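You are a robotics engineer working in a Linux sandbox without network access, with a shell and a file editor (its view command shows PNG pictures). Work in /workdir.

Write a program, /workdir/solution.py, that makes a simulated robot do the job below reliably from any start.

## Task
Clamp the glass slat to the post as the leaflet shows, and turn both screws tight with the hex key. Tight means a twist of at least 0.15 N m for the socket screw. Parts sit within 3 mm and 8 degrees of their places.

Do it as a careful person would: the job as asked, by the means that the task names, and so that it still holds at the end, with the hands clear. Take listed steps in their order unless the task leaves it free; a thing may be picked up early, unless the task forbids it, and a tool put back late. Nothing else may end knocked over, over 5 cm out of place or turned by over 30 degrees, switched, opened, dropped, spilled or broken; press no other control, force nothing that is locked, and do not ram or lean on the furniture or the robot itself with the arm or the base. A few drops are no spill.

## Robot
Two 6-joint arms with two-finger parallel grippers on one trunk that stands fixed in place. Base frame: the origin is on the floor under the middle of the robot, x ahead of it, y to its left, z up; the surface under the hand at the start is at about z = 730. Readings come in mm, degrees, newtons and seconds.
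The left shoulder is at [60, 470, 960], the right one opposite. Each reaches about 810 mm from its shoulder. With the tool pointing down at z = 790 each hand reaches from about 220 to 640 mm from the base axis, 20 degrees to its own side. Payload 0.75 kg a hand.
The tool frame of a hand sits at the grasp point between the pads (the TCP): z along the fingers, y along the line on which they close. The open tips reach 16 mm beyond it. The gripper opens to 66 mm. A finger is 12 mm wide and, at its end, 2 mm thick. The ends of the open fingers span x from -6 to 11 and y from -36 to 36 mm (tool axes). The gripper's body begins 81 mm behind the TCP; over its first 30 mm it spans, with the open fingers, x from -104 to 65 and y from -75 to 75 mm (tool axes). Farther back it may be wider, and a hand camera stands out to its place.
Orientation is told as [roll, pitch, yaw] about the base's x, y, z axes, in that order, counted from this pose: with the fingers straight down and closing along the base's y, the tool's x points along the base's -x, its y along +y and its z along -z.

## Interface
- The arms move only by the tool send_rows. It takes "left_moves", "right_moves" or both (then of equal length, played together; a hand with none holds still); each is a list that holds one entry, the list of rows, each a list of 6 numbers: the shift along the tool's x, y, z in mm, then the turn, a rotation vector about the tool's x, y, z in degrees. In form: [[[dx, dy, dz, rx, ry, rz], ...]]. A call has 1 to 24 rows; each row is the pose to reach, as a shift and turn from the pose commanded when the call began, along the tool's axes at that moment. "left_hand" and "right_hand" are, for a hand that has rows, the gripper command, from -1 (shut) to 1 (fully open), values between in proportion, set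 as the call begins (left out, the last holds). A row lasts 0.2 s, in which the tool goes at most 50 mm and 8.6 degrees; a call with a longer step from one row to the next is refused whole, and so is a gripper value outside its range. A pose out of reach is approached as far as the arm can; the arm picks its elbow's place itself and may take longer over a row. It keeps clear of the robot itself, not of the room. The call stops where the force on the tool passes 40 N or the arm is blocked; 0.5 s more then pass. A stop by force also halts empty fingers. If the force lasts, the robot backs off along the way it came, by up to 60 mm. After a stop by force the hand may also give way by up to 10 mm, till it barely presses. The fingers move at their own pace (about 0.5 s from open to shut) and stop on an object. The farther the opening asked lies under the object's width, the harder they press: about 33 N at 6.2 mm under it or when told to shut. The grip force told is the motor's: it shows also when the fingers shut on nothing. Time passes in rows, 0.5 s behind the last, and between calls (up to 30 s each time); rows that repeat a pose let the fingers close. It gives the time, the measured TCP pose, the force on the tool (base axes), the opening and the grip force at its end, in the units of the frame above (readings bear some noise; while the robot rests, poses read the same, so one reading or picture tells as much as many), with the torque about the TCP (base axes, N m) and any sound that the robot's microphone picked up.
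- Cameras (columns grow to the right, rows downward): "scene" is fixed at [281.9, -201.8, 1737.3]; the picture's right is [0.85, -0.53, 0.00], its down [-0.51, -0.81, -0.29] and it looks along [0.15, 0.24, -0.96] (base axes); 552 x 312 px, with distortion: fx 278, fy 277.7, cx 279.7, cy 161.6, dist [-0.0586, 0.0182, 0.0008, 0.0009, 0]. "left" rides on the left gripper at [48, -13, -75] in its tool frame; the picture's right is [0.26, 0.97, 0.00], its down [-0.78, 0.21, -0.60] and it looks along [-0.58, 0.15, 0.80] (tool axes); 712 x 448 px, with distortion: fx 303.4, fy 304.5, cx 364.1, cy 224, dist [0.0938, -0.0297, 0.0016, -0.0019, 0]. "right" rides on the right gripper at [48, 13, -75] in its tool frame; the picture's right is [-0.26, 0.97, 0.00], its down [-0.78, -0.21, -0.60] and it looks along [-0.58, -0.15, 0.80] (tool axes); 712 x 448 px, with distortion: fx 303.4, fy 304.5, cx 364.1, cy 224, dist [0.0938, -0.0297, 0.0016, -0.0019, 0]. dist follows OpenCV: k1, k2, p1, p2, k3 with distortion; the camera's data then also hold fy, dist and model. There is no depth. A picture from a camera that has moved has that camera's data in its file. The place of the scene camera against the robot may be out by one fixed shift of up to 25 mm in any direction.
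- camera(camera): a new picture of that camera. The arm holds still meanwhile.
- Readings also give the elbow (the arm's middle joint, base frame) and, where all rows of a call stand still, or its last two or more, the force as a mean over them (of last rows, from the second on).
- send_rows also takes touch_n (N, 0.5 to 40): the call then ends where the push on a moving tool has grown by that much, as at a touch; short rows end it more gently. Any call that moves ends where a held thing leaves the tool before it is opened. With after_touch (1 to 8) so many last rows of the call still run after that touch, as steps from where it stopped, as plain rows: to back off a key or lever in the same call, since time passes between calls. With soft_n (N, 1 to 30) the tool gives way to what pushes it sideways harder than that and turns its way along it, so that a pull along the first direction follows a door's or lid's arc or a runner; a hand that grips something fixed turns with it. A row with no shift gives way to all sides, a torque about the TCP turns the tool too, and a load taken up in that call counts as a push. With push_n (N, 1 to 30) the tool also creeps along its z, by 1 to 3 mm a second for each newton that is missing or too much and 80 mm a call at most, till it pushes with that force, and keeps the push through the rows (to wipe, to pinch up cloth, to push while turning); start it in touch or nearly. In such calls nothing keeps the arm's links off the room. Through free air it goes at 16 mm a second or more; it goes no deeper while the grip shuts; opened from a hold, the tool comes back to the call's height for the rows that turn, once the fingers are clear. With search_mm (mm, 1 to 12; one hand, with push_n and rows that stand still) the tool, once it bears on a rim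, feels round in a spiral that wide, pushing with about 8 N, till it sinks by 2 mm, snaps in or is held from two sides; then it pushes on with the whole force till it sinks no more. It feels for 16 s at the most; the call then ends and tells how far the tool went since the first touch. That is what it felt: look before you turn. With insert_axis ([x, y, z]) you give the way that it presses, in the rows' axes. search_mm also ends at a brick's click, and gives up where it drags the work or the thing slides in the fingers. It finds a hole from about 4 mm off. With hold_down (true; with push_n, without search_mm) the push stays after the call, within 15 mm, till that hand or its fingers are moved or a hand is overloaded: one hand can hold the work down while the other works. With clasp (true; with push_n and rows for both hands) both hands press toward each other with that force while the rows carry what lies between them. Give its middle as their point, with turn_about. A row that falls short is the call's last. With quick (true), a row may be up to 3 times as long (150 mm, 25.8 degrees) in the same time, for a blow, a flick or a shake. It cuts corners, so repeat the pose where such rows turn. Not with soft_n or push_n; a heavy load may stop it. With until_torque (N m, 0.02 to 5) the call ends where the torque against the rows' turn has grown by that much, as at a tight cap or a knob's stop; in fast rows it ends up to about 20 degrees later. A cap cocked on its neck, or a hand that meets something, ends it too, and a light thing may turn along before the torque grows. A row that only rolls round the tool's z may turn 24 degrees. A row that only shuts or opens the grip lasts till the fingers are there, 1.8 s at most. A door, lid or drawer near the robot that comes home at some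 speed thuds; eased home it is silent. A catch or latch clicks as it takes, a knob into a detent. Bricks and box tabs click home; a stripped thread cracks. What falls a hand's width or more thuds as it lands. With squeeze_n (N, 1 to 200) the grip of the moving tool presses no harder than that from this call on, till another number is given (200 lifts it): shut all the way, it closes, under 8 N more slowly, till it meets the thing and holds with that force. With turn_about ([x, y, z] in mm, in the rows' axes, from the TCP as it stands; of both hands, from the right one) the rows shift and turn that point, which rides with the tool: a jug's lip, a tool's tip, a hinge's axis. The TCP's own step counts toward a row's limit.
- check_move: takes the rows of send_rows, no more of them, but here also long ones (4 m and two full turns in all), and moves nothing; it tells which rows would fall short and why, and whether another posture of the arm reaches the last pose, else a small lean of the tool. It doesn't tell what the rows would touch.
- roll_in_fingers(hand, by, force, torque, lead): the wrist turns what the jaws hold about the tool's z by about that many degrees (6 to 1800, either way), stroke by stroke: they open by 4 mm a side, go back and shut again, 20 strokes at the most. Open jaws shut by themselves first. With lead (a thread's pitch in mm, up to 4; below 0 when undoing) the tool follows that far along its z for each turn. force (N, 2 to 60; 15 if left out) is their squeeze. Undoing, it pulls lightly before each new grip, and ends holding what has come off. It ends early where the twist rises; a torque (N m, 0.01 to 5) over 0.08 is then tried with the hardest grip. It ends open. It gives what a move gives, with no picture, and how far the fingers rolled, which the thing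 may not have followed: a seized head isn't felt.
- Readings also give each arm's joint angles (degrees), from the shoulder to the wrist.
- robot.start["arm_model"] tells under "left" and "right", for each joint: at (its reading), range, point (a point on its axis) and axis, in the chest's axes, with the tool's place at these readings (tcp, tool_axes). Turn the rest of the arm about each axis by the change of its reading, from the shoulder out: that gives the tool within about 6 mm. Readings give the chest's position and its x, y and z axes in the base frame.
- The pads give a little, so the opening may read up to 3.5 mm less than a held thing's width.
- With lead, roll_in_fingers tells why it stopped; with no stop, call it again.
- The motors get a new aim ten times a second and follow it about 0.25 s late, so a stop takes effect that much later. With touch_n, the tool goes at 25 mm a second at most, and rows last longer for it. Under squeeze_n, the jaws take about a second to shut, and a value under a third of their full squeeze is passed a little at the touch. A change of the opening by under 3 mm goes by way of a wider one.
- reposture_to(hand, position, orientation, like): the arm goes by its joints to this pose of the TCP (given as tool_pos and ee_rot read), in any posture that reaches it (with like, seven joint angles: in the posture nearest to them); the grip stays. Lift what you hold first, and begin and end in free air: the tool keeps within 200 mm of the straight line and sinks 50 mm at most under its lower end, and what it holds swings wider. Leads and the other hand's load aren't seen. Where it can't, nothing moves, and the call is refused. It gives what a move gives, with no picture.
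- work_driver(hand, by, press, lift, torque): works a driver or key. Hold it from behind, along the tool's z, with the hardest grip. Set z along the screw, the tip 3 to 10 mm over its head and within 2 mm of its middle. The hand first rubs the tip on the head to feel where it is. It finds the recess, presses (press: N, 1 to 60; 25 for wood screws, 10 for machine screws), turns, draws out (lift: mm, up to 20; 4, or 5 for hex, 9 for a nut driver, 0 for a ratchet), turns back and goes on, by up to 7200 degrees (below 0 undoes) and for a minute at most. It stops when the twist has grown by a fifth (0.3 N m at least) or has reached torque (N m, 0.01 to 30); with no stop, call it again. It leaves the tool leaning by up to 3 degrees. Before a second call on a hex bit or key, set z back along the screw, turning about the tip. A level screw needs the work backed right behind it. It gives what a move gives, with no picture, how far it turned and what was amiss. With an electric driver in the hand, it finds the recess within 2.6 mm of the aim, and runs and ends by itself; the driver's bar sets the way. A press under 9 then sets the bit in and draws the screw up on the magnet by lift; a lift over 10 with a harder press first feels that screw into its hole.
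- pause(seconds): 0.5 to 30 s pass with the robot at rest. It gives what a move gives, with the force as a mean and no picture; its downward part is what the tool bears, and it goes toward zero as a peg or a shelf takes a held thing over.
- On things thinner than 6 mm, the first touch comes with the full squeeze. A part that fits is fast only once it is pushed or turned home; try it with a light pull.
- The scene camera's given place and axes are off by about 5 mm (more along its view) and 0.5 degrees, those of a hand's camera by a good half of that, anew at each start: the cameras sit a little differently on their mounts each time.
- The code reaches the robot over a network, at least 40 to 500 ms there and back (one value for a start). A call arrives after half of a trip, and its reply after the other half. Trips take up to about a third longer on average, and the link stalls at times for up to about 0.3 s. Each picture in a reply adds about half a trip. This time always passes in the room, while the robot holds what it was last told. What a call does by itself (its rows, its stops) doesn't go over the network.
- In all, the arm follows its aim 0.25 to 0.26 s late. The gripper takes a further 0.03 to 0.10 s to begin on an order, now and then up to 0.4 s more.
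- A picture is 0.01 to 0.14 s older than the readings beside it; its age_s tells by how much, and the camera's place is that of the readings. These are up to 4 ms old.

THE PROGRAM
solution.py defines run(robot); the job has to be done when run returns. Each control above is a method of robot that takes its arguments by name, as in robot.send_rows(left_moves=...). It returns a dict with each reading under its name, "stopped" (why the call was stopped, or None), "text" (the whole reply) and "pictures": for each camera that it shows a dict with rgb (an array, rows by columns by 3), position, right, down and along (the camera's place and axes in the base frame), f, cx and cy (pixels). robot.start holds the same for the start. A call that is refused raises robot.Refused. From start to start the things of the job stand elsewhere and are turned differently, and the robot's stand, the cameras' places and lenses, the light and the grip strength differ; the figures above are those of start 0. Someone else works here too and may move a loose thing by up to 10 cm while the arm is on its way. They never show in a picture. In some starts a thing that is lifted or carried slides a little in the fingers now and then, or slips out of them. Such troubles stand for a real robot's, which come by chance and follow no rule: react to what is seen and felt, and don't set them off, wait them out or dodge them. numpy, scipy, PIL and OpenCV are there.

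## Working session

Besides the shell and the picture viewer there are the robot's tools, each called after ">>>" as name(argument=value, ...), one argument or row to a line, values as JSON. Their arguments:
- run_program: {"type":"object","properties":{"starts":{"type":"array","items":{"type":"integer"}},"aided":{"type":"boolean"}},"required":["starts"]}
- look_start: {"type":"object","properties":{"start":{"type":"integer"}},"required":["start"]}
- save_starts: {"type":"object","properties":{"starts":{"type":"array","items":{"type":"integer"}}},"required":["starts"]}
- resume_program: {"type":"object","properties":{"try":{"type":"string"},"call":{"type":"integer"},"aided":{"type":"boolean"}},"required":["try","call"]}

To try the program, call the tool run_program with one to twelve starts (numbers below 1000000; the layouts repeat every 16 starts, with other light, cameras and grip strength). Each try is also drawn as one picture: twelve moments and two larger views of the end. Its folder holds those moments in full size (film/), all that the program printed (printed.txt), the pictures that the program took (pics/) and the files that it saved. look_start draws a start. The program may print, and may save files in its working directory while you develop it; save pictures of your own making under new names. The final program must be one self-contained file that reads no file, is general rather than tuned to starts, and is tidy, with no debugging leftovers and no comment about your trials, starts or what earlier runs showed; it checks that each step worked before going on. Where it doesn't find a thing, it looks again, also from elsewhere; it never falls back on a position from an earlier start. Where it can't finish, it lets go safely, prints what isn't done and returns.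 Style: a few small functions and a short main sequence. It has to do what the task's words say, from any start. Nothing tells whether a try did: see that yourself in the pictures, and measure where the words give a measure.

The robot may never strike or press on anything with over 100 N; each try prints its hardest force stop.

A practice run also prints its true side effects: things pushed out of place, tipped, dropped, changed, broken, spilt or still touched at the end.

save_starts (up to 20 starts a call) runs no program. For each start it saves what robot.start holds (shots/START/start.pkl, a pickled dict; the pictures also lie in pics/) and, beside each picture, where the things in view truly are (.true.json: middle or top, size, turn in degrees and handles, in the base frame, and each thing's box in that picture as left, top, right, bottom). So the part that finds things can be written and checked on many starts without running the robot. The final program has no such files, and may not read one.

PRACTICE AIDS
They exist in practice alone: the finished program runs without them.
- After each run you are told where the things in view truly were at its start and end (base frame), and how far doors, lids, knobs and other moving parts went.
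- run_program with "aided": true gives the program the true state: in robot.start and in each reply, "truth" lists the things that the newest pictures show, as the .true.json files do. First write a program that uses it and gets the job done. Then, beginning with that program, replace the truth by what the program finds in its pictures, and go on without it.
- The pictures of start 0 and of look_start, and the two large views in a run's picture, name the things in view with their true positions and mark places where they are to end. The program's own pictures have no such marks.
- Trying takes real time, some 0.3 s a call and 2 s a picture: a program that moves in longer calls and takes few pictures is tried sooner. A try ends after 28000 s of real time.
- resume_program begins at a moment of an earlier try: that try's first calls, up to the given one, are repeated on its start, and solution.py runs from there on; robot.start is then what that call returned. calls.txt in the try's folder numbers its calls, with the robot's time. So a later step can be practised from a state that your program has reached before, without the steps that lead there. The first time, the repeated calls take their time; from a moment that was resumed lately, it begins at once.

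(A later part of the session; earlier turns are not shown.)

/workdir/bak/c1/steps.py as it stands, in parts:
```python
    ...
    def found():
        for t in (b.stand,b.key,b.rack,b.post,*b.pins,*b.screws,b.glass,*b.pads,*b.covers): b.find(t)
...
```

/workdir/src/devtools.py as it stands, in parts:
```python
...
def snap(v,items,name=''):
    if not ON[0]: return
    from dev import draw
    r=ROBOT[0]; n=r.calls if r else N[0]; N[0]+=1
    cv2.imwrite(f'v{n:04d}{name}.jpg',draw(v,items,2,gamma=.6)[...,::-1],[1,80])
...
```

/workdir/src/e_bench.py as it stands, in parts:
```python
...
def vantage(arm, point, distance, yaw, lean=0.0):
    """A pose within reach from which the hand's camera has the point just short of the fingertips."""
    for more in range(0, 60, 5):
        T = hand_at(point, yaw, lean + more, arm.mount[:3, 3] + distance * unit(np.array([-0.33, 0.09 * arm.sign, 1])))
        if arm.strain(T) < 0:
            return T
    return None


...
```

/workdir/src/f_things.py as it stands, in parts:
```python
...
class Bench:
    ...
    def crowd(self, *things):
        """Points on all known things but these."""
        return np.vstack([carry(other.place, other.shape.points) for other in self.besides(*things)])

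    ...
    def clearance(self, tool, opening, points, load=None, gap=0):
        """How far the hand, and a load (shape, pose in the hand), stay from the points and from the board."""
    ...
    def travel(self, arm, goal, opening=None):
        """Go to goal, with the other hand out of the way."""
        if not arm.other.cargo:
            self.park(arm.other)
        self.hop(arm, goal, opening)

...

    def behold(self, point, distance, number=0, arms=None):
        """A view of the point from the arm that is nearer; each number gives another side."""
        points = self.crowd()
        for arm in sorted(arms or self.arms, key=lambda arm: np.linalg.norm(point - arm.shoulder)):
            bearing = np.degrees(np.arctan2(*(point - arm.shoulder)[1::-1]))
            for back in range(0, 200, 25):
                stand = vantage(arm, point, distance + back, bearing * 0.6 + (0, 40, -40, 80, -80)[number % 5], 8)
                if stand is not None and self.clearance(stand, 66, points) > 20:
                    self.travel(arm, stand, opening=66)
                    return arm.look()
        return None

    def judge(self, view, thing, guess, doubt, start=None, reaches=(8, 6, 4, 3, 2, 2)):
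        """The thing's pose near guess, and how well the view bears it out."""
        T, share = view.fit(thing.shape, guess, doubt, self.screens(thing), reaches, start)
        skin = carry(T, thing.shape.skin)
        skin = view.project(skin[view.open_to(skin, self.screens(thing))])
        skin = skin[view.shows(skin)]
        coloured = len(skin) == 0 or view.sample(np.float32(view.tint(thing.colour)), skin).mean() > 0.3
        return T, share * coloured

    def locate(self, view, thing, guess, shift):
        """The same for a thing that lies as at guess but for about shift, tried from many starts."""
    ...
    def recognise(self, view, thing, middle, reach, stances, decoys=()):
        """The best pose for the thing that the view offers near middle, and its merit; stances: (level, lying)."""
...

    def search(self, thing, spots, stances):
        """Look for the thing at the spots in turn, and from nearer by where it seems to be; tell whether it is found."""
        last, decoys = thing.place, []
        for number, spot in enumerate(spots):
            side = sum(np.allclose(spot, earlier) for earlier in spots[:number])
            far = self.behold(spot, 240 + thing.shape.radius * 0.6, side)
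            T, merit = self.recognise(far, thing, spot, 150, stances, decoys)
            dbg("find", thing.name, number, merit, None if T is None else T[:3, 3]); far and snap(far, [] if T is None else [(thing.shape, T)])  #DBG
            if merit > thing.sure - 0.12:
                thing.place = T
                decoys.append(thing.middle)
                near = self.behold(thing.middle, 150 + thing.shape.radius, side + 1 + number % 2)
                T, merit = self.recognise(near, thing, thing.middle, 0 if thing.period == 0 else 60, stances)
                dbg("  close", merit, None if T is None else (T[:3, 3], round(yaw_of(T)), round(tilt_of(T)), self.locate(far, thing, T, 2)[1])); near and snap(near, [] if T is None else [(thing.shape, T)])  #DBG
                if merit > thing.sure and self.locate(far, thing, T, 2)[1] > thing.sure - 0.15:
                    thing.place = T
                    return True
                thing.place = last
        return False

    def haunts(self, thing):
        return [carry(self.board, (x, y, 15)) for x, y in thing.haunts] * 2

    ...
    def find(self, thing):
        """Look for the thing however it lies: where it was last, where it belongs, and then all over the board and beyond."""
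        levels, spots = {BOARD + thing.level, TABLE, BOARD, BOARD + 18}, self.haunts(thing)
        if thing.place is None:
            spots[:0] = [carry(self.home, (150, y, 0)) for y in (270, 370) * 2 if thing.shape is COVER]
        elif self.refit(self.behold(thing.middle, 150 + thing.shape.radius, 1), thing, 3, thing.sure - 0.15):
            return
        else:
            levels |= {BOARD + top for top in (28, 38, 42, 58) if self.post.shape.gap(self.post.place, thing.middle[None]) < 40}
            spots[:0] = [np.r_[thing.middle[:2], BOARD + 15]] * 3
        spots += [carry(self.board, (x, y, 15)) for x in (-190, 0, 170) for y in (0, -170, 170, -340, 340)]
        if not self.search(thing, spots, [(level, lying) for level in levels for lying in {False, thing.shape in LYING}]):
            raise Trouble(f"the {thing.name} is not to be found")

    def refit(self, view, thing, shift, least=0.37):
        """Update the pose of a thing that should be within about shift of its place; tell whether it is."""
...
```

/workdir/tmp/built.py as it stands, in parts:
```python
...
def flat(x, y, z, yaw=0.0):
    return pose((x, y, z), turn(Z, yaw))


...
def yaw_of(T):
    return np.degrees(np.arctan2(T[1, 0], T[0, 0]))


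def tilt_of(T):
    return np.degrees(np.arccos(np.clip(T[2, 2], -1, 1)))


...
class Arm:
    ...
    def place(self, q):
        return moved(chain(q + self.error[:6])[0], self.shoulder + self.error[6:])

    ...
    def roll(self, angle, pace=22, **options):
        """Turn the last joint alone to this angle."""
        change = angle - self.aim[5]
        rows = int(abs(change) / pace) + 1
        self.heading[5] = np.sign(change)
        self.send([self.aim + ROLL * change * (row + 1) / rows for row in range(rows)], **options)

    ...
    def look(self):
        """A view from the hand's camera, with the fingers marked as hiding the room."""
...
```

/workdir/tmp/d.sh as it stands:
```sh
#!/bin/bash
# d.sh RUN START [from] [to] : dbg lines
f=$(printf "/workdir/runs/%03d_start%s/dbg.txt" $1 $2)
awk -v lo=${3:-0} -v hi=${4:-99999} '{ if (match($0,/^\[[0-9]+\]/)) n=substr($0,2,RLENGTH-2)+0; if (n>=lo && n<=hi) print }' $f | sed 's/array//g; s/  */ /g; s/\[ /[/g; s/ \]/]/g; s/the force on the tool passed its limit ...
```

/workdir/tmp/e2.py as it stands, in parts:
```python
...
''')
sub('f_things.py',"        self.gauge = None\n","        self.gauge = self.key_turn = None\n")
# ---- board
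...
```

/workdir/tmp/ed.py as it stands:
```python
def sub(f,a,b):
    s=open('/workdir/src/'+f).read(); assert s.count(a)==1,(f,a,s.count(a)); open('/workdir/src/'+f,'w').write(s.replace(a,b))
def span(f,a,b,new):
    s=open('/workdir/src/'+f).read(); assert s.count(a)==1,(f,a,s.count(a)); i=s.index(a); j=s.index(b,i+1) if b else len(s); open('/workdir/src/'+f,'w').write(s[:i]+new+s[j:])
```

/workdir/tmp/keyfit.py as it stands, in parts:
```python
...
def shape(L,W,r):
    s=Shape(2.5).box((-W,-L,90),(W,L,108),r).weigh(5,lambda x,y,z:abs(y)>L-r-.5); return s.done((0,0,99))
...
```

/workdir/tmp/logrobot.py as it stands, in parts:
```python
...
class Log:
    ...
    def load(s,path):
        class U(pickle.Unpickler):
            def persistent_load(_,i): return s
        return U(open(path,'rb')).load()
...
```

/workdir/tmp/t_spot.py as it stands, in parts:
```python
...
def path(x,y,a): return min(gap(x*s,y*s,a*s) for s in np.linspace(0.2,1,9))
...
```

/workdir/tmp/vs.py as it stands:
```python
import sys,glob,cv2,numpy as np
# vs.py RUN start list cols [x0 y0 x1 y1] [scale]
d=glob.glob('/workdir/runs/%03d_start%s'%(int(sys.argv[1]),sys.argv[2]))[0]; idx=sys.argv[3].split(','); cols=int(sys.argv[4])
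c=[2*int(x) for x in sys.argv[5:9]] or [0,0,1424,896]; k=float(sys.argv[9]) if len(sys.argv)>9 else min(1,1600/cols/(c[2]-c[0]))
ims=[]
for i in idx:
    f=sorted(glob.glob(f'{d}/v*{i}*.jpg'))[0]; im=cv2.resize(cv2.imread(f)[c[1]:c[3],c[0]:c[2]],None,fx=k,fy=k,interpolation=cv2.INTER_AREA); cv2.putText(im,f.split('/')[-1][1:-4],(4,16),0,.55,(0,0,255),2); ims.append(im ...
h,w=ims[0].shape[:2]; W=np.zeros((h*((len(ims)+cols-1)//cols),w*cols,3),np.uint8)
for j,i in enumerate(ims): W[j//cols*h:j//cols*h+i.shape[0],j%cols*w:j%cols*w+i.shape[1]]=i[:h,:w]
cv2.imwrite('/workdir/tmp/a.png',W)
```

```bash
cd /workdir; mkdir -p bak/c4; cp src/*.py bak/c4/; python3 tmp/st.py 42; python3 tmp/keyst.py 42
```

```text
## 32 found@117: | stow1@150:g76 h75/88 h72/87 ffff =-0.4 ok77(0,1,0) | stow2@177:g80 h73/89 h73/85 ff =-0.2 ok78(1,1,0) | slid@231: | post@259:g72 h75/54 h77/0 f =-0.4 ok72(0,1,-0) | pin1@316:g67 <274 test drop of pin>g73 h56/62 h56/57 f =-0.8 ok75(-1,-0,0) | pins@345:g63 h69/60 h69/51 ff =-0.5 ok68(-1,-1,0) | pad1@377:g83 h72/63 h76/61 ff =0.1 ok57(-2,1,2) | pads@410:g84 h80/61 h73/53 fff =-0.8 ok68(1,-0,-0) | glass@442:g59 h67/56 h64/59 f =-0.2 ok74(-0,-0,-0) | cover1@474:g66 h57/59 h56/61 f =0.5 ok60(-1,0,-1) | covers@503:g74 h75/53 h75/47 f =-1.6 ok71(-1,-0,-2) | screw1@564:g37 h53!/63 h53/71 f =0.6 t1.4 t1.7 ok55(-0,0,0)rrrr | screws@631:g40 h53!/61 h48!/66 ff =-2.3 t7.0 ok57(-0,-0,0)rrrr | g59 <650 test drop of key>g57g57 h61!/84 h70/81 ffffffffffff h56/85 h59/82 ffffff h56!/91 h63/90 ff h60/74 h60/87 fff h61/86 h62/87 ffff h66/85 h61/75 ff h57/0 h43/0 f =-2.4 <930 the key is not at its place>g81 h80 =0.2 <971 no grip serves to fit the key>g44 h52/8 h54/0 ff =0.8 <1017 the key is not at its place>g50 h40/9 h45/0 f =-3.8 <1061 the key is not at its place> <1105 ind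 d_arm.Trouble: the key is not to be found>
## 33  <153 ind d_arm.Trouble: the pin is not to be found>
## 34 found@85: | stow1@114:g83 h69!/86 h76/87 fff =-2.9 ok74(-0,-1,0) | stow2@168:g78g77g80 h76/86 h77/85 ffff h71!/86 h77/81 fff =-0.5 ok79(1,-0,0) | slid@222: | post@248:g82 h74/64 h78/68 f =0.9 ok84(-0,0,0) | pin1@281:g64 h67/70 h65!/70 ff =-0.3 ok76(1,0,0) | pins@309:g79 h65/65 h59!/61 f =-1.4 ok85(1,-0,0) | pad1@341:g87 h84/77 h74/74 ff =-0.0 ok63(1,-1,1) | pads@386:g89 h85/70 h76/63 ffff h85/75 h75/62 ff =-0.2 ok79(1,-0,-0) | glass@848:g53 h59/68 h56/78 ffff h60/72 h56/70 ffff h57/66 h52/73 ffff h54!/72 h56/73 ffff <452 the glass does not go in> h45! =-0.4g57 h59/76 h57/75 ffff h54/70 h52/74 ffff h54/69 h47/80 ffff h52!/69 h56/75 ffff <527 the glass does not go in> h46 =-0.9g44 h53!/75 h56/77 ffff h56!/76 h56/75 ffff h53/74 h51/70 ffff h51!/67 h56/73 ffff <598 the glass does not go in> h48 =0.3g51 h57/68 h52/77 ffff h53/75 h50/79 ffff h51!/72 h56/73 ffff h56/71 h51/70 ffff <676 the glass does not go in> h44! =0.3g56 h61/71 h56/73 ffff h59/69 h51/78 ffff h54/74 h50/72 ffff =8.2 h50!/70 h56/73 ffff <756 the glass does not go in> h46 =-0.4g47 h54/68 h50/67 ffff h51!/73 h56/74 ffff h54/65 h52/71 ffff h51/72 h56/72 ffff <835 the glass does not go in> h49 =-0.0 <845 rsist d_arm.Trouble: the glass does not go in> | cover1@876:g67 h70/67 h68/67 f =-0.5 ok65(-2,0,-1) | covers@905:g71 h72/54 h73/60 f =-0.6 ok60(-1,0,0) | screw1@973:g48 h62/69 h55/68 f =0.2 t2.9 ok53(-0,0,-0)rrrr | screws@1031:g34 h70!/56 h74/62 f =2.0 t4.1 ok61(-2,0,-0)rrrr | tight@1133:g61g55 h57/89 h69/90 ffffff T0.35 h63!/71 h64/68 ff T0.31 h73/71 h70!/69 f =0.9 ok89(-1,3,0) | 
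## 35 found@125: | stow1@158:g76 h78/87 h78/87 ffff =-0.1 ok83(1,1,0) | stow2@190:g72 h69/88 h63/88 ffff =-0.6 ok77(-1,0,0) | slid@243: | post@271:g77 h73/74 h72/0 f =-1.2 ok72(1,0,-0) | pin1@323:g63 <287 test drop of pin>g72 h60/66 h69/60 ff =-0.9 ok60(1,0,0) | pins@356:g52 h56!/56 h66/54 fff =1.9 ok40(-0,-1,-0) | pad1@390:g70 h75/69 h71/64 fff =0.7 ok73(-0,-0,0) | pads@679:g86 h80/63 h74/61 ffff =6.0 h82/64 h74/60 f =6.7 h75!/68 h78/56 f =6.6 h83/66 h76/67 f =6.6 <460 the pad does not go in> h85 =-1.2g85 h81/62 h72/59 fff =6.5 h82/59 h72/60 ff =6.2 h81/64 h72/62 ff =6.5 h81/67 h72/59 f =6.3 <547 the pad does not go in> h89 =-0.8g79 h78/59 h70/48 ffff =6.1 h73/62 h72/56 f =7.1 h80/59 h70/64 ffff =7.0 h79/66 h71/63 f =7.0 <638 the pad does not go in> h86 =-0.3g75 h69/61 h64/68 f =4.8 ok41(-1,0,-0) | glass@708:g64 h59/52 h65/56 ff =4.5 ok47(1,0,0) | cover1@739:g54 h65/78 h59/69 ff =1.6 ok66(-2,0,-1) | covers@810:g74 h76 =-0.1 <766 no grip serves to fit the cover>g55 h69/71 h70/62 ffff =1.7 ok46(0,-2,1) | screw1@877:g42g47 h70/57 h45/61 ff =0.7 t2.5 ok49(-2,-1,-0)rrrr | g28 h44/0 h45/0 f =0.2 t2.2 ok35(-1,1,-0) <913 the screw is not in its hole> <1002 d d_arm.Trouble: the screw is not to be found>
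## 36 found@95: | stow1@128:g83 h86/80 h83/81 ffff =-0.6 ok80(-1,-1,0) | stow2@153:g86 h81/86 h81/82 ff =-0.7 ok74(-1,-0,0) | slid@211: | post@241:g84 h69/78 h72/66 f =1.7 ok64(0,-0,0) | pin1@268:g77 h70/64 h67/61 ff =-1.6 ok65(0,0,0) | pins@294:g65 h59/54 h71/48 f =0.6 ok80(1,0,0) | pad1@322:g86 h83/74 h79/67 ff =0.2 ok79(-2,1,1) | pads@369:g88 h86/69 h78/50 ffff h85/59 h79/53 fff =0.3 ok87(-0,-1,1) | glass@402:g72 h71/87 h70/66 fff =-0.6 ok74(1,1,-0) | cover1@434:g74 h68/70 h67/71 ff =-1.2 ok72(-1,0,-1) | covers@464:g81 h80/61 h75/72 f =-0.8 ok82(-0,-1,-0) | screw1@532:g43 h64/71 h62/68 ff =-0.8 t0.8 t1.4 t3.0 ok55(-0,-0,-0)rrrr | screws@599:g34 h76/71 h52/65 ffff =0.4 t1.0 t1.6 ok56(-0,0,-0)rrrr | tight@747:g56 h64/77 h63/80 fff T0.30 h50!/74 h62/83 fff T0.43 h48!/39 h61!/40 ffff h71!/44 h74/46 ffff h73!/37 h69/50 ffff h69!/41 h70/50 ffff <726 the key does not go in> h70!/56 h71/70 f =0.7 | home@827: <778 in recovery> | 
## 37 found@93: | stow1@121:g75 h67!/90 h70/89 ff =-1.6 ok79(-1,-1,-0) | stow2@151:g78 h78/87 h76/87 fff =-0.1 ok77(1,-0,0) | slid@202: | post@229:g77 h71/77 h83/71 f =-1.8 ok74(-0,1,-0) | pin1@258:g64 h72/71 h72/71 ff =-0.2 ok80(1,0,0) | pins@283:g57 h56/69 h62/62 ff =-0.8 ok82(1,0,0) | pad1@354:g89 <303 test drop of pad> <354 ind d_arm.Trouble: the pad is not to be found> | pads@385:g87 h83/70 h76/71 ff =-1.4 ok64(-2,-0,0) | glass@413:g61 h68!/67 h78/64 ff =3.2 ok54(1,1,0) | cover1@458:g68 h66/74 h67/72 ffff h65/74 h60/74 ff =0.3 ok72(1,0,1) | covers@487:g68 h66/71 h69/70 f =0.2 ok70(-4,1,2) | screw1@549:g46 h61/74 h51/78 fff =-0.8 t2.7 ok67(-2,-0,-0)rrrr | screws@621:g53 h68/76 h65/69 f =-1.5 t-0.2 t1.8 ok44(-2,-0,-0)rrr | tight@697:g73 <642 test drop of key> <694 d_arm.Trouble: no grip serves to move the key> | home@769: | 
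## 38 found@99: | stow1@127:g77 h70/85 h71/80 ff =-0.1 ok71(1,1,0) | stow2@156:g70 h62!/82 h69/82 ff =-0.5 ok68(-1,-0,0) | slid@240: | post@269:g83 h79/81 h77/79 f =0.1 ok85(-0,-0,0) | pin1@304:g73 h66/72 h72/68 ffff =-1.6 ok83(1,0,0) | pins@331:g59 h57!/69 h67/63 ff =-1.8 ok85(1,-0,0) | pad1@359:g87 h82/76 h77/67 f =0.1 ok80(-1,1,0) | pads@389:g82 h80/71 h77/69 ffff =0.8 ok81(-0,0,1) | glass@412:g72 h69/69 h73/71 f =0.1 ok79(1,-0,-0) | cover1@442:g84 h80/68 h67/69 f =-1.0 ok71(-1,-0,-1) | covers@588:g56 h72 =-0.7 <461 no grip serves to fit the cover>g72 h73 =-0.8 <484 no grip serves to fit the cover>g69 h75 =-1.0 <508 no grip serves to fit the cover>g69 h73 =-0.7 <533 no grip serves to fit the cover>g70 h71 =-0.8 <558 no grip serves to fit the cover>g71 h72 =-0.8 <582 no grip serves to fit the cover> <585 _arm.Trouble: no grip serves to fit the cover> | screw1@653:g34 h61/61 h53/77 f =0.0 t1.7 ok65(-3,0,-0)rrrr | screws@731:g46 h66!/72 h65/71 fff =-1.8 t39.9 ok67(-2,-2,-0)rr | g81 h70!/87 h80/80 ffff T0.38 h78!/86 h80/74 fffffffff h62!/85 h80/83 fff h67/86 h61/83 fff h59/73 h49/76 fff =-7.5 <916 the key is not at its place>g49 h45!/32 h56/36 ffff h55!/28 h57/33 ffff h54!/33 h56/50 ffff h56!/30 h61/31 ffff <990 the key does not go in> h65 =1.1 <1009 d_arm.Trouble: no grip serves to move the key>
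## 39 found@151: | stow1@202:g76 h73/75 h77/56 ffff h73/67 h71/60 fff =1.4 ok70(1,0,0) | stow2@228:g69 h68/75 h62/66 ff =-0.3 ok71(1,0,0) | slid@278: | post@309:g81 h78!/72 h84/0 ff =-0.7 ok72(1,-0,-0) | pin1@337:g73 h63/76 h69!/71 ff =-0.1 ok88(1,-0,0) | pins@363:g72 h68/79 h67/74 ff =0.1 ok86(1,-0,0) | pad1@394:g89 h84/80 h78/78 ff =-0.1 ok83(-0,1,0) | pads@427:g91 h85/74 h77/65 ffff =0.0 ok78(-1,0,-1) | glass@463:g59 h63/67 h70/61 fff =-0.3 ok79(0,1,-0) | cover1@520:g67 <483 test drop of cover>g73 h71/79 h74/76 f =-0.2 ok73(0,1,-2) | covers@546:g73 h75/73 h75/76 f =-0.7 ok75(1,0,-2) | screw1@645:g46 <561 test drop of screw>g81 h56!/75 h65/72 ffff =-1.7 t2.0 ok57(-2,-0,-0)rrr | screws@709:g47 h64/74 h70/70 ffff =0.5 t0.7 t1.5 t3.3 ok55(0,-2,0)rrrr | tight@861:g66 h67!/86 h74/86 fffff T0.38 h53!/75 h66/86 ffffff h78/85 h76/86 ffffffff T0.40 h70!/63 h75/76 f =0.2 ok72(-3,5,0) | home@936: | 
## 40 found@91: | stow1@122:g76 h74/70 h77/79 ff =-0.7 ok70(-1,0,0) | stow2@150:g64 h66!/78 h68/78 ff =-0.7 ok74(1,-0,-0) | slid@203: | post@232:g85 h83/70 h80/70 f =0.6 ok79(-0,1,-0) | pin1@263:g81 h80/75 h81/72 ffff =0.5 ok87(1,1,0) | pins@293:g80 h80/52 h78/54 ffff =0.8 ok82(1,1,0) | pad1@320:g90 h88/80 h83/77 ff =0.1 ok87(-1,0,1) | pads@345:g89 h88/84 h80/50 f =0.7 ok84(-1,1,0) | glass@370:g76 h71/69 h75/73 f =-0.1 ok83(1,-1,-0) | cover1@405:g79 h71/78 h74/80 fff =-0.8 ok75(-0,2,-2) | covers@435:g71 h72/71 h74/78 f =-0.5 ok82(1,-2,-0) | screw1@499:g28 h62!/72 h61!/84 fff =-2.9 t6.2 ok66(0,0,-0)rrr | screws@561:g53 h74/76 h52/70 ff =1.1 t-0.4 t1.2 t1.6 ok63(0,1,0)rrrr | tight@704:g59g75 h73/72 h74/82 ffffffff h74!/80 h79/80 fffffff T0.34 h75!/71 h82/83 ffff T0.33 h78/75 h69/78 f =-1.0 ok62(-0,3,-0) | home@777: | 
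## 42 found@85: | stow1@118:g61 h56!/69 h53!/78 ffff =-1.0 ok74(-1,-0,0) | stow2@145:g78 h77/76 h75/75 fff =-0.8 ok74(-1,-1,0) | slid@236: | post@266:g75 h77!/78 h84/87 f =-0.9 ok74(-0,0,-0) | pin1@295:g79 h68/75 h66/72 ff =-1.6 ok84(0,0,0) | pins@326:g66 h73/68 h81/65 ff =-0.2 ok85(1,-0,0) | pad1@354:g91 h84/78 h80/77 ff =0.0 ok82(-1,1,1) | pads@384:g90 h87/75 h81/63 ff =0.2 ok83(-1,-1,-0) | glass@408:g72 h69/76 h73/78 f =0.1 ok81(1,-2,-0) | cover1@444:g76 h70/77 h69/75 fff =2.0 ok79(-0,-1,-1) | covers@476:g79 h74/76 h78/72 ff =-1.2 ok82(-1,-1,-1) | screw1@530:g48 h70!/73 h63/77 f =0.4 t4.4 ok67(-0,-0,0)rrrr | screws@592:g28 h49/78 h51/77 ff =-0.5 t1.7 ok56(-3,-0,-0)rrrr | tight@778:g76 h80/93 h73/91 ffffff T0.30 h80!/85 h82/80 ffffffffff T0.56 h66!/76 h73/66 ffff h77!/72 h82/75 ffff h70/69 h67!/74 ffff h73!/69 h78/78 ffff <738 the key does not go in> h76!/76 h82/74 ffff h74!/67 h82/77 ff =1.0 | home@853: | 
## 43 found@101: | stow1@128:g71 h72/84 h73/84 ff =0.1 ok77(0,1,0) | stow2@157:g79 h78/84 h74/82 fff =-0.8 ok77(1,1,0) | slid@242: | post@268:g84 h80/72 h83/62 f =-0.3 ok87(-0,1,-0) | pin1@295:g76 h69/76 h66/72 ff =-1.3 ok86(1,0,0) | pins@320:g59 h63/78 h72/80 f =-0.2 ok87(0,-0,0) | pad1@348:g77 h82/79 h74/76 ff =0.0 ok74(1,-0,0) | pads@373:g91 h89/79 h79/71 ff =-0.1 ok83(-0,0,-0) | glass@432:g80 <389 test drop of glass>g63 h66/73 h64/68 ff =0.1 ok85(1,1,-0) | cover1@478:g71g71 h71/82 h70/78 f =-1.1 ok87(0,-0,-1) | covers@510:g67 h79/77 h78/79 f =-0.7 ok88(-1,0,-1) | screw1@585: <514 the screw is not where it was>g23 h26/74 h32/75 ffff =-2.1 t4.9 ok36(2,-2,0)rrrr | screws@708:g22 h26/75 h35!/74 f =6.3 h19!/82 h32!/74 ff =-1.1 t6.8 <637 the screw is not at its place> <708 d d_arm.Trouble: the screw is not to be found> | g52 h63!/84 h71/82 fffffff h60!/83 h67/80 ffff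 h67/87 h67/77 ff h65/84 h66/81 fff h68/80 h65/85 ffff h68/75 h65/87 ff h69/69 h66/75 ffff h67!/67 h62/74 f =-0.2 ok84(1,3,0) <992 the screw is not in its hole> <1067 d d_arm.Trouble: the screw is not to be found>
## 45 found@81: | stow1@111:g81 h79/86 h79/82 ff =-0.9 ok73(-1,0,0) | stow2@138:g69 h71/86 h69/84 ff =0.4 ok76(1,0,0) | slid@229: | post@254:g76 h77!/66 h81/0 f =-0.8 ok76(-0,1,-0) | pin1@308: <257 the pin is not where it was> <270 the pin is not where it was>g66 h63/71 h73/71 ffff =2.5 ok38(-1,-1,-0) | pins@336:g70 h64/68 h65!/61 fff =-1.2 ok73(-0,-1,0) | pad1@601:g85 h84/75 h73/69 fff =6.3 h83/75 h71/67 ff =6.7 h83/75 h70/69 ff =6.6 h78/74 h72/67 ff =6.3 <420 the pad does not go in> h88 =-1.2g86 h78/75 h70/69 ff =5.7 h64/62 h73/69 ff =6.2 h78/69 h71/62 f =5.9 h69!/63 h75/70 ff =6.5 <502 the pad does not go in> h87 =-0.4g88 h82/75 h72/67 f =5.5 h68!/74 h70/67 f =5.7 h68!/73 h78/62 f =6.8 h49!/67 h69!/65 ff =6.3 <585 the pad does not go in> h84 =0.9 <598 d_arm.Trouble: no grip serves to move the pad> | pads@631:g88 h83/67 h71/63 ff =-0.3 ok72(-1,1,-1) | glass@670:g61 h64/66 h67/46 ff =5.7 h65!/73 h71/64 f =-0.5 ok73(1,2,-0) | cover1@704:g79 h70/75 h73/71 f =-0.5 ok87(-0,0,-2) | covers@737:g71 h65/69 h71/63 f =-1.3 ok70(0,1,-2) | screw1@804:g40 h72/64 h47/74 ff =0.0 t1.9 ok61(-2,0,-0)rrrr | g26 h25/71 h33!/69 f =0.7 t2.2 <837 the screw is not at its place> <912 d d_arm.Trouble: the screw is not to be found>
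## 32 
  PICK t0 
  PICK t0 | 698 (1,3)z1 t0 ffff{0.8} | 711 (1,3)z1 t2 ffff{0.7} | 722 (1,3)z1 t2 ffff{0.8} | 740 (1,4)z1 t3 ffff{6.0} | 755 (1,-3)z1 t7 f{3.9} | 765 (1,-4)z1 t8 f{7.0} | 781 (4,-4)z1 t8 f{8.2} | 793 (3,-3)z1 t8 f{4.8} | 809 (3,-5)z1 t8 f{4.0} | 821 (3,-5)z1 t9 f{5.3} | 830 (3,-5)z1 t9 f{7.6} | 848 (4,-4)z1 t9 ff{8.1} | 863 (4,-4)z1 t9 f{4.2} | 872 (3,-5)z1 t9 f{6.0} | 885 (3,-5)z1 t9 f{6.0} | 895 (4,-5)z1 t9 f{6.4} | 915 stand t9 f{6.8} 
  PICK t90 
  PICK t90 | 998 stand t3 ff{6.5} 
  PICK t90 | 1042 stand t3 f{6.8}
## 34 
  PICK t3 | 1061 stand t3 ffff{6.1} | 1077 stand t2 ff{4.4}T | 1099 (1,1)z1 t1 ff{4.1}T | 1120 stand t1 f{8.3}
## 36 
  PICK t3 | 619 (4,-3)z1 t3 f{3.5} | 630 (4,-2)z1 t2 f{4.8} | 639 (4,-1)z1 t1 f{4.6}T | 661 (4,2)z1 t1 fff{5.7}T | 682 stand t1 ffff{1.1} | 696 stand t0 ffff{1.4} | 707 stand t0 ffff{1.8} | 721 stand t0 ffff{0.9} | 735 stand t0 f{6.1}
## 37 
  PICK t3
## 38 
  PICK t3 | 755 (2,-2)z1 t3 ffff{3.4}T | 779 (2,1)z1 t1 ffff{1.9} | 795 (-1,3)z1 t3 ffff{4.9} | 812 (0,-5)z1 t9 f{4.4} | 828 (1,-6)z1 t9 f{4.8} | 837 (0,-5)z1 t9 f{5.0} | 849 (1,-5)z1 t9 f{6.3} | 865 (2,-5)z1 t10 f{4.3} | 877 (2,-6)z1 t10 ff{6.8} | 897 stand t10 fff{12.5} 
  PICK t90 | 949 stand t3 ffff{1.7} | 960 stand t3 ffff{1.5} | 972 stand t3 ffff{1.1} | 985 stand t2 ffff{1.3}
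## 39 
  PICK t0 | 729 (-1,1)z2 t1 f{3.3} | 738 (1,1)z1 t1 ffff{5.0}T | 768 (3,-3)z1 t5 f{4.2} | 783 (4,-4)z1 t7 f{3.3} | 794 (-1,2)z1 t3 ffff{-1.2} | 809 (0,2)z1 t2 ffff{0.2} | 821 (0,3)z1 t2 ffff{4.9}T | 848 stand t0 f{6.0}
## 40 
  PICK t3 | 587 (2,-5)z2 t3 f{4.9} | 600 (2,-2)z2 t2 ffff{-0.2} | 616 (0,-2)z2 t0 fff{5.0} | 635 (1,-3)z1 t1 ffff{-0.3} | 646 (0,-1)z1 t1 fff{4.6}T | 668 (2,-1)z1 t1 ffff{4.1}T | 693 stand t1 f{5.0}
## 42 
  PICK t3 | 613 (3,-1)z1 t3 ffff{1.3} | 624 (2,0)z1 t2 ff{5.7}T | 644 (0,1)z1 t1 ffff{0.8} | 657 (1,1)z1 t1 ffff{3.5} | 672 (-1,0)z1 t2 ff{4.7}T | 698 stand t0 ffff{1.7} | 709 stand t2 ffff{0.3} | 722 stand t3 ffff{1.7} | 733 stand t2 ffff{-0.6} | 748 stand t2 ffff{1.6} | 762 stand t1 ff{8.2}
## 43 
  PICK t0 | 733 (-12,-1)z14 t1 ffff{-1.0} | 752 (-14,1)z14 t3 ff{6.4} | 763 (-13,9)z15 t3 f{6.5} | 778 (-13,9)z15 t3 f{8.9} | 787 (-14,9)z15 t3 f{7.6} | 801 (-14,9)z15 t3 ff{5.6} | 820 (-13,6)z15 t3 f{5.3} | 832 (-15,4)z15 t3 f{6.6} | 849 (14,-10)z14 t2 f{3.6} | 863 stand t3 f{4.5} | 875 (10,-12)z15 t2 f{7.5} | 889 (11,-11)z15 t2 f{8.9} | 901 (12,-11)z15 t2 f{5.3} | 912 (12,-13)z15 t2 ff{6.4} | 928 (12,-13)z15 t2 f{7.0} | 936 (12,-12)z15 t2 f{8.2} | 956 stand t2 ffff{1.5} | 970 stand t1 f{8.8}
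```

```bash
cd /workdir; grep -l "left the hand\|left the tool\|leaves the tool" runs/*/dbg.txt | head -30; grep -h "left the hand\|left the tool" runs/04*/dbg.txt | cut -c1-200 | head; grep -h "  ! " runs/04*/dbg.txt | awk '{$1="";print}' | cut -c1-70 | sort | uniq -c | sort -rn | head -20; grep -h "MISHAP" runs/0[34]*/dbg.txt | awk '{$1="";print}' | cut -c1-70 | sort | uniq -c | sort -rn | head -40
```

```text
runs/015_start6/dbg.txt
runs/028_start0/dbg.txt
runs/033_start0/dbg.txt
runs/034_start0/dbg.txt
runs/040_start1/dbg.txt
runs/040_start15/dbg.txt
runs/040_start6/dbg.txt
runs/040_start9/dbg.txt
runs/041_start18/dbg.txt
runs/041_start28/dbg.txt
runs/042_start37/dbg.txt
runs/042_start38/dbg.txt
runs/042_start39/dbg.txt
runs/042_start40/dbg.txt
runs/042_start42/dbg.txt
runs/042_start43/dbg.txt
runs/042_start45/dbg.txt
[458]   ! send_rows stopped in row 6 (left hand): the held thing left the tool; the commanded pose is now the measured one | 
[458] CRASH steps.py 26, in go i_job.py 100, in run_down d_arm.py 142, in roll d_arm.py 124, in send d_arm.py 212, in drive d_arm.Mishap: stopped in row 6 (left hand): the held thing left the tool; th
[589]   ! send_rows stopped in row 8 (left hand): the held thing left the tool; the commanded pose is now the measured one | 
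[589] CRASH steps.py 26, in go i_job.py 100, in run_down d_arm.py 142, in roll d_arm.py 124, in send d_arm.py 212, in drive d_arm.Mishap: stopped in row 8 (left hand): the held thing left the tool; th
[129]   ! send_rows stopped in row 2 (left hand): the held thing left the tool; the commanded pose is now the measured one | 
[391]   ! send_rows stopped in row 10 (left hand): the held thing left the tool; the commanded pose is now the measured one | 
[391] MISHAP stopped in row 10 (left hand): the held thing left the tool; the commanded pose is now the measured one
[549]   ! send_rows stopped in row 8 (left hand): the held thing left the tool; the commanded pose is now the measured one | 
[549] CRASH steps.py 26, in go i_job.py 100, in run_down d_arm.py 142, in roll d_arm.py 124, in send d_arm.py 212, in drive d_arm.Mishap: stopped in row 8 (left hand): the held thing left the tool; th
[111]   ! send_rows stopped in row 7 (right hand): the held thing left the tool; the commanded pose is now the measured one | 
      3  ! send_rows stopped in row 8 (left hand): the held thing left the too
      3  ! send_rows stopped in row 4 (left hand): the held thing left the too
      3  ! send_rows stopped in row 11 (left hand): the torque grew by the amo
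      2  ! send_rows stopped in row 7 (left hand): the torque grew by the amou
      2  ! send_rows stopped in row 6 (left hand): the torque grew by the amou
      2  ! send_rows stopped in row 5 (right hand): the held thing left the to
      1  ! send_rows stopped in row 9 (left hand): the torque grew by the amou
      1  ! send_rows stopped in row 8 (left hand): the torque grew by the amou
      1  ! send_rows stopped in row 7 (right hand): the held thing left the to
      1  ! send_rows stopped in row 7 (left hand): the held thing left the too
      1  ! send_rows stopped in row 6 (right hand): the held thing left the to
      1  ! send_rows stopped in row 6 (left hand): the held thing left the too
      1  ! send_rows stopped in row 4 (left hand): the force on the tool passe
      1  ! send_rows stopped in row 3 (left hand): the torque grew by the amou
      1  ! send_rows stopped in row 2 (right hand): the force on the tool pass
      1  ! send_rows stopped in row 2 (right hand): the arm was blocked; the c
      1  ! send_rows stopped in row 2 (left hand): the held thing left the too
      1  ! send_rows stopped in row 2 (left hand): the force on the tool passe
      1  ! send_rows stopped in row 14 (right hand): the force on the tool pas
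      1  ! send_rows stopped in row 13 (left hand): the torque grew by the amo
     11  MISHAP the pad does not go in
      9  MISHAP the pad is not where it was
      8  MISHAP no grip serves to fit the cover
      6  MISHAP the glass does not go in
      4  MISHAP the screw is not where it was
      4  MISHAP the pin is not where it was
      4  MISHAP the key is not at its place
      4  MISHAP in the slide
      3  MISHAP the screw is not in its hole
      3  MISHAP the key does not go in
      2  MISHAP the screw is not at its place
      2  MISHAP test drop of pin
      2  MISHAP test drop of key
      2  MISHAP in recovery
      1  MISHAP test drop of screw
      1  MISHAP test drop of pad
      1  MISHAP test drop of glass
      1  MISHAP test drop of cover
      1  MISHAP stopped in row 4 (left hand): the force on the tool passed its
      1  MISHAP stopped in row 3 (left hand): the held thing left the tool; th
      1  MISHAP stopped in row 22 (left hand): the held thing left the tool; t
      1  MISHAP stopped in row 10 (left hand): the held thing left the tool; t
      1  MISHAP no grip serves to fit the key
```

```bash
cd /workdir; cat > tmp/fp.py <<'EOF'
# candidates of search vs truth
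import sys,glob,pickle,re,numpy as np
N={'pin':'safety pin','screw':'screw','pad':'rubber pad','cover':'cover','glass':'glass','post':'clamp post','key':'hex key'}
rows=[]
for d in sorted(glob.glob('/workdir/runs/04[012]_start*')):
    try: f=open(d+'/log.pk','rb')
    except: continue
    K={}; cur={}
    while True:
        try: n,name,k,o=pickle.load(f)
        except EOFError: break
        if o.get('truth'): K[n]=o['truth']
    far=None
    for l in open(d+'/dbg.txt'):
        w=re.sub(r'array|np.float64|[\[\](),]',' ',l).split()
        if len(w)<3: continue
        if w[1]=='find' and w[2] in N: far=(w[2],float(w[4]),w[5:8])
        elif w[1]=='find': far=None
        if w[1]=='close' and far:
            n=int(w[0]); m=float(w[2])
            T=[t for k in K if n-3<=k<=n for t in K[k] if N[far[0]] in t['name']]
            def dist(p): return min([np.linalg.norm(np.array(p,float)[:2]-t['centre'][:2]) for t in T]+[999])
            r={'post':45,'cover':26,'key':70,'screw':22,'pin':15}.get(far[0],8)
            ok=w[3]!='None' and dist(w[3:6])<r
            rows.append((far[0],ok,dist(far[2])<r,far[1],m,float(w[8]) if w[3]!='None' else 0,d[-11:],n))
for name in N:
    R=[r for r in rows if r[0]==name]
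    print(name,'true',len([r for r in R if r[1]]),'lowest',*['%.2f/%.2f/%.2f'%r[3:6] for r in sorted([r for r in R if r[1]],key=lambda r:r[4]+r[5])[:9]])
    print('   false',len([r for r in R if not r[1]]),*['%s%.2f/%.2f/%.2f'%('F'*r[2],*r[3:6]) for r in sorted([r for r in R if not r[1]],key=lambda r:-r[4]-r[5])[:9]])
EOF
python3 tmp/fp.py
```

```text
Traceback (most recent call last):
  File "/workdir/tmp/fp.py", line 25, in <module>
    rows.append((far[0],ok,dist(far[2])<r,far[1],m,float(w[8]) if w[3]!='None' else 0,d[-11:],n))
                                                         ~^^^
IndexError: list index out of range
```

```bash
cd /workdir; sed -i 's/04\[012\]_start/04[12]_start/; s/float(w\[8\]) if w\[3\]!=.None. else 0/float(w[8]) if len(w)>8 else 0/' tmp/fp.py; python3 tmp/fp.py; for s in 37 38 39 40 42 43 45; do echo "# $s"; grep -B2 "left the tool" runs/042_start$s/dbg.txt | cut -c1-150; done
```

```text
pin true 37 lowest 0.92/0.72/0.00 0.89/0.72/0.00 0.90/0.75/0.00 0.89/0.80/0.00 0.84/0.81/0.00 0.80/0.81/0.00 0.85/0.82/0.00 0.75/0.83/0.00 0.69/0.69/0.44
# 37
[598]   rolled [5.06 1.48 0.48] 12.6 0.04
[608]   rolled [3.95 0.98 3.3 ] 12.4 0.06
[619]   ! send_rows stopped in row 4 (left hand): the held thing left the tool; the commanded pose is now the measured one | 
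# 38
[691] refit post 0.68 [ 0.68 -0.47 -0.01  0.48]
[701]   rolled [-1.25 -2.46 -1.  ] 10.5 0.09
[706]   ! send_rows stopped in row 4 (left hand): the held thing left the tool; the commanded pose is now the measured one | 
[719]   ! send_rows stopped in row 7 (left hand): the held thing left the tool; the commanded pose is now the measured one | 
# 39
[616]   rolled [-0.26 -0.05 -1.11] 11.9 0.04
[623]   rolled [ 1.11 -0.64  3.33] 12.2 0.03
[632]   ! send_rows stopped in row 8 (left hand): the held thing left the tool; the commanded pose is now the measured one | 
# 40
[485]   rolled [ 1.29 -0.98  0.38] 12.4 0.02
[490]   rolled [-1.07 -1.11  0.45] 12.3 0.02
[497]   ! send_rows stopped in row 4 (left hand): the held thing left the tool; the commanded pose is now the measured one | 
# 42
[169] slide [-12.87 107.39   0.  ] [ -4.96 105.68  -0.  ] [array([-3.19,  6.8 , -3.6 ]), array([ 1.69, 19.56,  3.36])] [35.9, 28.1] [array([ -5. , -21
[170] slide [-7.45 20.72  0.  ] [ 4.69 18.09 -0.  ] [array([-6.18,  6.67, -1.86]), array([ 5.03, 19.06,  2.46])] [35.9, 28.0] [array([ -1.7, -18.3,   
[171]   ! send_rows stopped in row 5 (right hand): the held thing left the tool; the commanded pose is now the measured one | 
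# 43
[177] slide [-50.26 258.98   0.  ] [-43.78 257.49  -0.  ] [array([ -2.6 ,   5.85, -14.58]), array([-1.7 , 16.04,  4.14])] [35.9, 28.0] [array([17.4, -
[178] slide [-30.52 155.98   0.  ] [-23.54 154.38  -0.  ] [array([ -2.68,   5.29, -14.46]), array([-0.19, 16.9 ,  4.2 ])] [35.9, 28.0] [array([ 13.5, 
[179]   ! send_rows stopped in row 5 (right hand): the held thing left the tool; the commanded pose is now the measured one | 
# 45
[162] slide [-24.46 104.2    0.  ] [-17.15 102.62  -0.  ] [array([ -4.78,   8.01, -14.88]), array([ 1.32, 16.69,  2.58])] [35.6, 28.0] [array([  8.3, 
[163] slide [-12.41  23.57   0.  ] [-3.86 21.72 -0.  ] [array([-9.27,  9.42, -5.16]), array([ 0.79, 18.92,  3.24])] [35.6, 27.9] [array([  1.9, -18. ,
[164]   ! send_rows stopped in row 6 (right hand): the held thing left the tool; the commanded pose is now the measured one | Traceback (most recent call last):
  File "/workdir/tmp/fp.py", line 29, in <module>
    print('   false',len([r for r in R if not r[1]]),*['%s%.2f/%.2f/%.2f'%('F'*r[2],*r[3:6]) for r in sorted([r for r in R if not r[1]],key=lambda r:-r[4]-r[5])[:9]])
                                                                           ~~~^~~~~
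TypeError: can't multiply sequence by non-int of type 'numpy.bool'
```

```bash
cd /workdir; sed -i "s/'F'\*r\[2\]/'F'*int(r[2])/; s/04\[12\]_start/04[2]_start/" tmp/fp.py; python3 tmp/fp.py; for s in 040_start1 040_start15 040_start6 040_start9 041_start18 041_start28; do echo "# $s"; grep -B2 "left the tool" runs/$s/dbg.txt | cut -c1-150; done
```

```text
pin true 29 lowest 0.69/0.69/0.44 0.77/0.68/0.75 0.69/0.66/0.78 0.68/0.72/0.76 0.64/0.73/0.76 0.68/0.75/0.76 0.80/0.71/0.80 0.77/0.66/0.85 0.83/0.69/0.85
   false 5 F0.87/0.79/0.87 F0.73/0.00/0.00 F0.75/0.00/0.00 F0.77/0.00/0.00 F0.77/0.00/0.00
screw true 27 lowest 0.62/0.31/0.43 0.56/0.40/0.59 0.58/0.58/0.47 0.63/0.74/0.46 0.75/0.74/0.75 0.79/0.74/0.79 0.72/0.84/0.72 0.83/0.75/0.81 0.81/0.78/0.79
   false 10 0.63/0.60/0.74 0.73/0.67/0.37 0.55/0.27/0.60 0.66/0.38/0.43 0.56/0.48/0.26 0.66/0.48/0.00 0.72/0.32/0.00 0.62/0.26/0.00 0.54/0.00/0.00
pad true 24 lowest 0.59/0.39/0.61 0.76/0.49/0.62 0.66/0.90/0.65 0.84/0.79/0.84 0.85/0.79/0.87 0.88/0.79/0.88 0.79/0.87/0.81 0.85/0.79/0.89 0.86/0.80/0.88
   false 0
cover true 26 lowest 0.54/0.50/0.54 0.51/0.55/0.51 0.63/0.45/0.61 0.55/0.56/0.53 0.62/0.54/0.57 0.55/0.60/0.52 0.67/0.48/0.67 0.54/0.59/0.56 0.60/0.48/0.71
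   false 0
glass true 10 lowest 0.73/0.59/0.76 0.67/0.66/0.72 0.66/0.71/0.67 0.70/0.65/0.74 0.47/0.69/0.75 0.69/0.73/0.76 0.74/0.74/0.77 0.75/0.77/0.79 0.76/0.80/0.78
   false 2 0.74/0.66/0.78 F0.75/0.68/0.52
post true 12 lowest 0.61/0.59/0.60 0.62/0.60/0.62 0.64/0.60/0.64 0.70/0.63/0.69 0.68/0.65/0.69 0.68/0.71/0.68 0.62/0.78/0.62 0.73/0.70/0.70 0.74/0.68/0.75
   false 0
key true 21 lowest 0.37/0.42/0.00 0.42/0.44/0.19 0.78/0.43/0.27 0.54/0.40/0.43 0.47/0.60/0.48 0.61/0.53/0.60 0.64/0.53/0.60 0.67/0.49/0.66 0.62/0.55/0.62
   false 9 0.36/0.39/0.48 0.50/0.44/0.43 0.44/0.29/0.41 0.48/0.25/0.00 0.43/0.23/0.00 0.41/0.09/0.00 0.35/0.00/0.00 0.48/0.00/0.00 0.36/0.00/0.00
# 040_start1
[438] refit post 0.78 [ 2.07  1.49 -0.1 ]
[449]   rolled [ 0.95  0.63 -0.47] 12.5 -0.02
[458]   ! send_rows stopped in row 6 (left hand): the held thing left the tool; the commanded pose is now the measured one | 
[458] CRASH steps.py 26, in go i_job.py 100, in run_down d_arm.py 142, in roll d_arm.py 124, in send d_arm.py 212, in drive d_arm.Mishap: stopped in r
# 040_start15
[575]   rolled [ 0.09 -0.64  1.76] 12.7 0.01
[580]   rolled [ 0.56 -0.51 -0.45] 11.0 0.0
[589]   ! send_rows stopped in row 8 (left hand): the held thing left the tool; the commanded pose is now the measured one | 
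[589] CRASH steps.py 26, in go i_job.py 100, in run_down d_arm.py 142, in roll d_arm.py 124, in send d_arm.py 212, in drive d_arm.Mishap: stopped in r
# 040_start6
[127] slide [  5.04 162.07  -0.  ] [ -2.09 163.65   0.  ] [array([ 3.27, 18.58, -8.26]), array([-1.91,  3.99,  5.25])] [7.9, 27.9] [array([ -1.8, -10.
[128] slide [-0.2  13.45 -0.  ] [-0.25 13.46  0.  ] [array([ 2.74, 21.24, -6.44]), array([-2.  ,  1.09,  4.62])] [8.0, 27.9] [array([ -6.7, -17.2,   5
[129]   ! send_rows stopped in row 2 (left hand): the held thing left the tool; the commanded pose is now the measured one | 
# 040_start9
[388]   gripped 0.56 [ 1.01  0.02 -0.01 -0.13  0.2   0.33] [ 0.35  0.02 -0.35]
[389]   lift [-1.76  1.   -6.    0.18  0.36  0.21]
[391]   ! send_rows stopped in row 10 (left hand): the held thing left the tool; the commanded pose is now the measured one | 
[391] MISHAP stopped in row 10 (left hand): the held thing left the tool; the commanded pose is now the measured one
--
[540]   rolled [-0.66  0.35  0.04] 12.9 0.06
[545]   rolled [ 0.14  0.72 -0.49] 11.2 0.03
[549]   ! send_rows stopped in row 8 (left hand): the held thing left the tool; the commanded pose is now the measured one | 
[549] CRASH steps.py 26, in go i_job.py 100, in run_down d_arm.py 142, in roll d_arm.py 124, in send d_arm.py 212, in drive d_arm.Mishap: stopped in r
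# 041_start18
[109] slide [-33.22 308.01   0.  ] [-28.89 306.36  -0.  ] [array([-2.96,  6.68, -9.12]), array([-0.79, 21.01,  1.32])] [35.8, 28.0] [array([ 13.8, -17
[110] slide [-25.46 201.06   0.  ] [-17.03 197.85  -0.  ] [array([-5.25,  6.91, -9.66]), array([ 0.6 , 16.86,  1.14])] [35.8, 28.0] [array([ 14. , -11
[111]   ! send_rows stopped in row 7 (right hand): the held thing left the tool; the commanded pose is now the measured one | 
# 041_start28
[161] slide [ -7.03 376.53   0.  ] [  7.18 373.37  -0.  ] [array([-1.01,  9.19, -6.84]), array([ 0.45, 17.78,  3.54])] [36.1, 27.9] [array([  9.6, -13
[162] slide [ -6.15 270.69   0.  ] [  4.71 268.27  -0.  ] [array([-1.7 ,  5.02, -7.92]), array([ 0.2 , 21.39,  0.06])] [27.2, 27.9] [array([  8.3, -18
[163]   ! send_rows stopped in row 1 (left hand): the held thing left the tool; the commanded pose is now the measured one | 
```

```bash
cd /workdir; cat > tmp/e43.py <<'EOF'
import sys; sys.path[:0]=['/workdir/tmp']
from ed import *
sub('e_bench.py','for more in range(0, 60, 5):','for more in (*range(0, 60, 5), -15, -25, -35):')
span('f_things.py','    def behold(self','    def judge(self','''    def behold(self, point, distance, number=0, arms=None):
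        """A view of the point from the arm that is nearer; each number gives another side."""
        points = self.crowd()
        for side in np.roll((0, 40, -40, 80, -80), -number):
            for arm in sorted(arms or self.arms, key=lambda arm: np.linalg.norm(point - arm.shoulder)):
                bearing = np.degrees(np.arctan2(*(point - arm.shoulder)[1::-1]))
                for back in range(0, 200, 25):
                    stand = vantage(arm, point, distance + back, bearing * 0.6 + side, 8)
                    if stand is not None and self.clearance(stand, 66, points) > 20:
                        self.travel(arm, stand, opening=66)
                        return arm.look()
        return None

''')
span('f_things.py','    def search(self','    def haunts(self','''    def weigh_up(self, thing, views, poses):
        """The one of the poses, turned end for end if need be, that the views bear out best; and their merits."""
        poses += [T @ flat(0, 0, 0, 180) for T in poses if thing.shape is GLASS]
        fits = [[self.locate(view, thing, T, 2) for view in views] for T in poses]
        best = max(fits, key=lambda both: both[0][1] + both[1][1])
        return best[0][0], [merit for _, merit in best]

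    def search(self, thing, spots, stances):
        """Look for the thing at the spots in turn, and from nearer by where it seems to be; tell whether it is found."""
        last, decoys = thing.place, []
        for number, spot in enumerate(spots):
            side = sum(np.allclose(spot, earlier) for earlier in spots[:number])
            far = self.behold(spot, 240 + thing.shape.radius * 0.6, side)
            T, merit = self.recognise(far, thing, spot, 150, stances, decoys)
            dbg("find", thing.name, number, merit, None if T is None else T[:3, 3]); far and snap(far, [] if T is None else [(thing.shape, T)])  #DBG
            if merit > thing.sure - 0.12:
                thing.place = T
                decoys.append(thing.middle)
                near = self.behold(thing.middle, 150 + thing.shape.radius, side + 1 + number % 2) or far
                closer, merit = self.recognise(near, thing, thing.middle, 0 if thing.period == 0 else 60, stances)
                thing.place, merits = self.weigh_up(thing, (near, far), [T] + [closer] * int(merit > thing.sure - 0.15))
                dbg("  close", merit, thing.place[:3, 3], round(yaw_of(thing.place)), round(tilt_of(thing.place)), *merits); snap(near, [(thing.shape, thing.place)])  #DBG
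                if min(merit, *merits) > thing.sure - 0.15 and np.mean(merits) > thing.sure - 0.02:
                    return True
                thing.place = last
        return False

''')
sub('f_things.py','        elif self.refit(self.behold(thing.middle, 150 + thing.shape.radius, 1), thing, 3, thing.sure - 0.15):\n',
 '        elif thing.shape is not GLASS and self.refit(self.behold(thing.middle, 150 + thing.shape.radius, 1), thing, 3, thing.sure - 0.15):\n')
EOF
python3 tmp/e43.py; python3 tmp/vs.py 42 32 250 1; tmp/d.sh 42 32 245 252; tmp/d.sh 42 43 510 530
```

```text
[245] hold post 0.75 0.75 39.6 [0.03 -0.06 0.05 0.11 -0.07 0.02]
[245] refit jig 0.54 [-1.19 0.01 0.01 -0.14]
[247] hold post 0.77 0.77 39.6 [0.02 -0.03 0.03 0.06 -0.02 0.01]
[247] refit jig 0.0 [0. 0. 0. 0.]
[252] hover [-1.61 0.06 -0.88 0.14 0.29 0.1]
[510] refit post 0.78 [0.27 -0.33 -0.03 -0.28]
[510] refit cover 0.88 [-0.76 0.36 -1.09 0.72]
[510] fitted cover [-0.76 0.36 -1.09 -0. 0. 0.72]
[510] MARK covers
[512] refit screw 0.76 [-4.46 6.8 -0. -0.41]
[514] refit screw 0.0 [-0.13 0.4 0. 0.05]
[514] MISHAP the screw is not where it was
[516] open 56.7 [1.1 -2.2 0.6] [299.14 135.61 798.04]
[517] off [-1.98 2.04 -3.35 0.48 0.35 0.04]
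[519] refit screw 0.59 [0.01 -0.44 0. -0.02]
[521] refit screw 0.76 [-0.05 0.47 0. -0.44]
[523] refit screw 0.67 [0.08 -0.05 0.01 -0.44]
[527] reach screw [0.46 -0.47 -1.3 -0.26 -0.13 0.07]
[529] width 11.5 13
[530] gripped 0.23 [-0.59 0.03 -0.01 0. 0. 0.] [-0.43 0.03 2.39]Traceback (most recent call last):
  File "/workdir/tmp/vs.py", line 7, in <module>
    f=sorted(glob.glob(f'{d}/v*{i}*.jpg'))[0]; im=cv2.resize(cv2.imread(f)[c[1]:c[3],c[0]:c[2]],None,fx=k,fy=k,interpolation=cv2.INTER_AREA); cv2.putText(im,f.split('/')[-1][1:-4],(4,16),0,.55,(0,0,255),2); ims.append(im)
      ~~~~~~~~~~~~~~~~~~~~~~~~~~~~~~~~~~~~^^^
IndexError: list index out of range
```

```bash
cd /workdir; python3 tmp/vs.py 42 32 0247,0245 2; cp tmp/a.png tmp/b.png; ls runs/042_start43/v05[1-6]*; python3 tmp/vs.py 42 43 0512,0514,0530,0534,0536 3 450 200 1050 700 0.8
```

```text
runs/042_start43/v0510.jpg
runs/042_start43/v0512.jpg
runs/042_start43/v0514.jpg
runs/042_start43/v0519.jpg
runs/042_start43/v0521.jpg
runs/042_start43/v0523.jpg
runs/042_start43/v0530.jpg
runs/042_start43/v0534.jpg
runs/042_start43/v0534h.jpg
runs/042_start43/v0536.jpg
runs/042_start43/v0536h.jpg
runs/042_start43/v0551.jpg
runs/042_start43/v0554.jpg
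```

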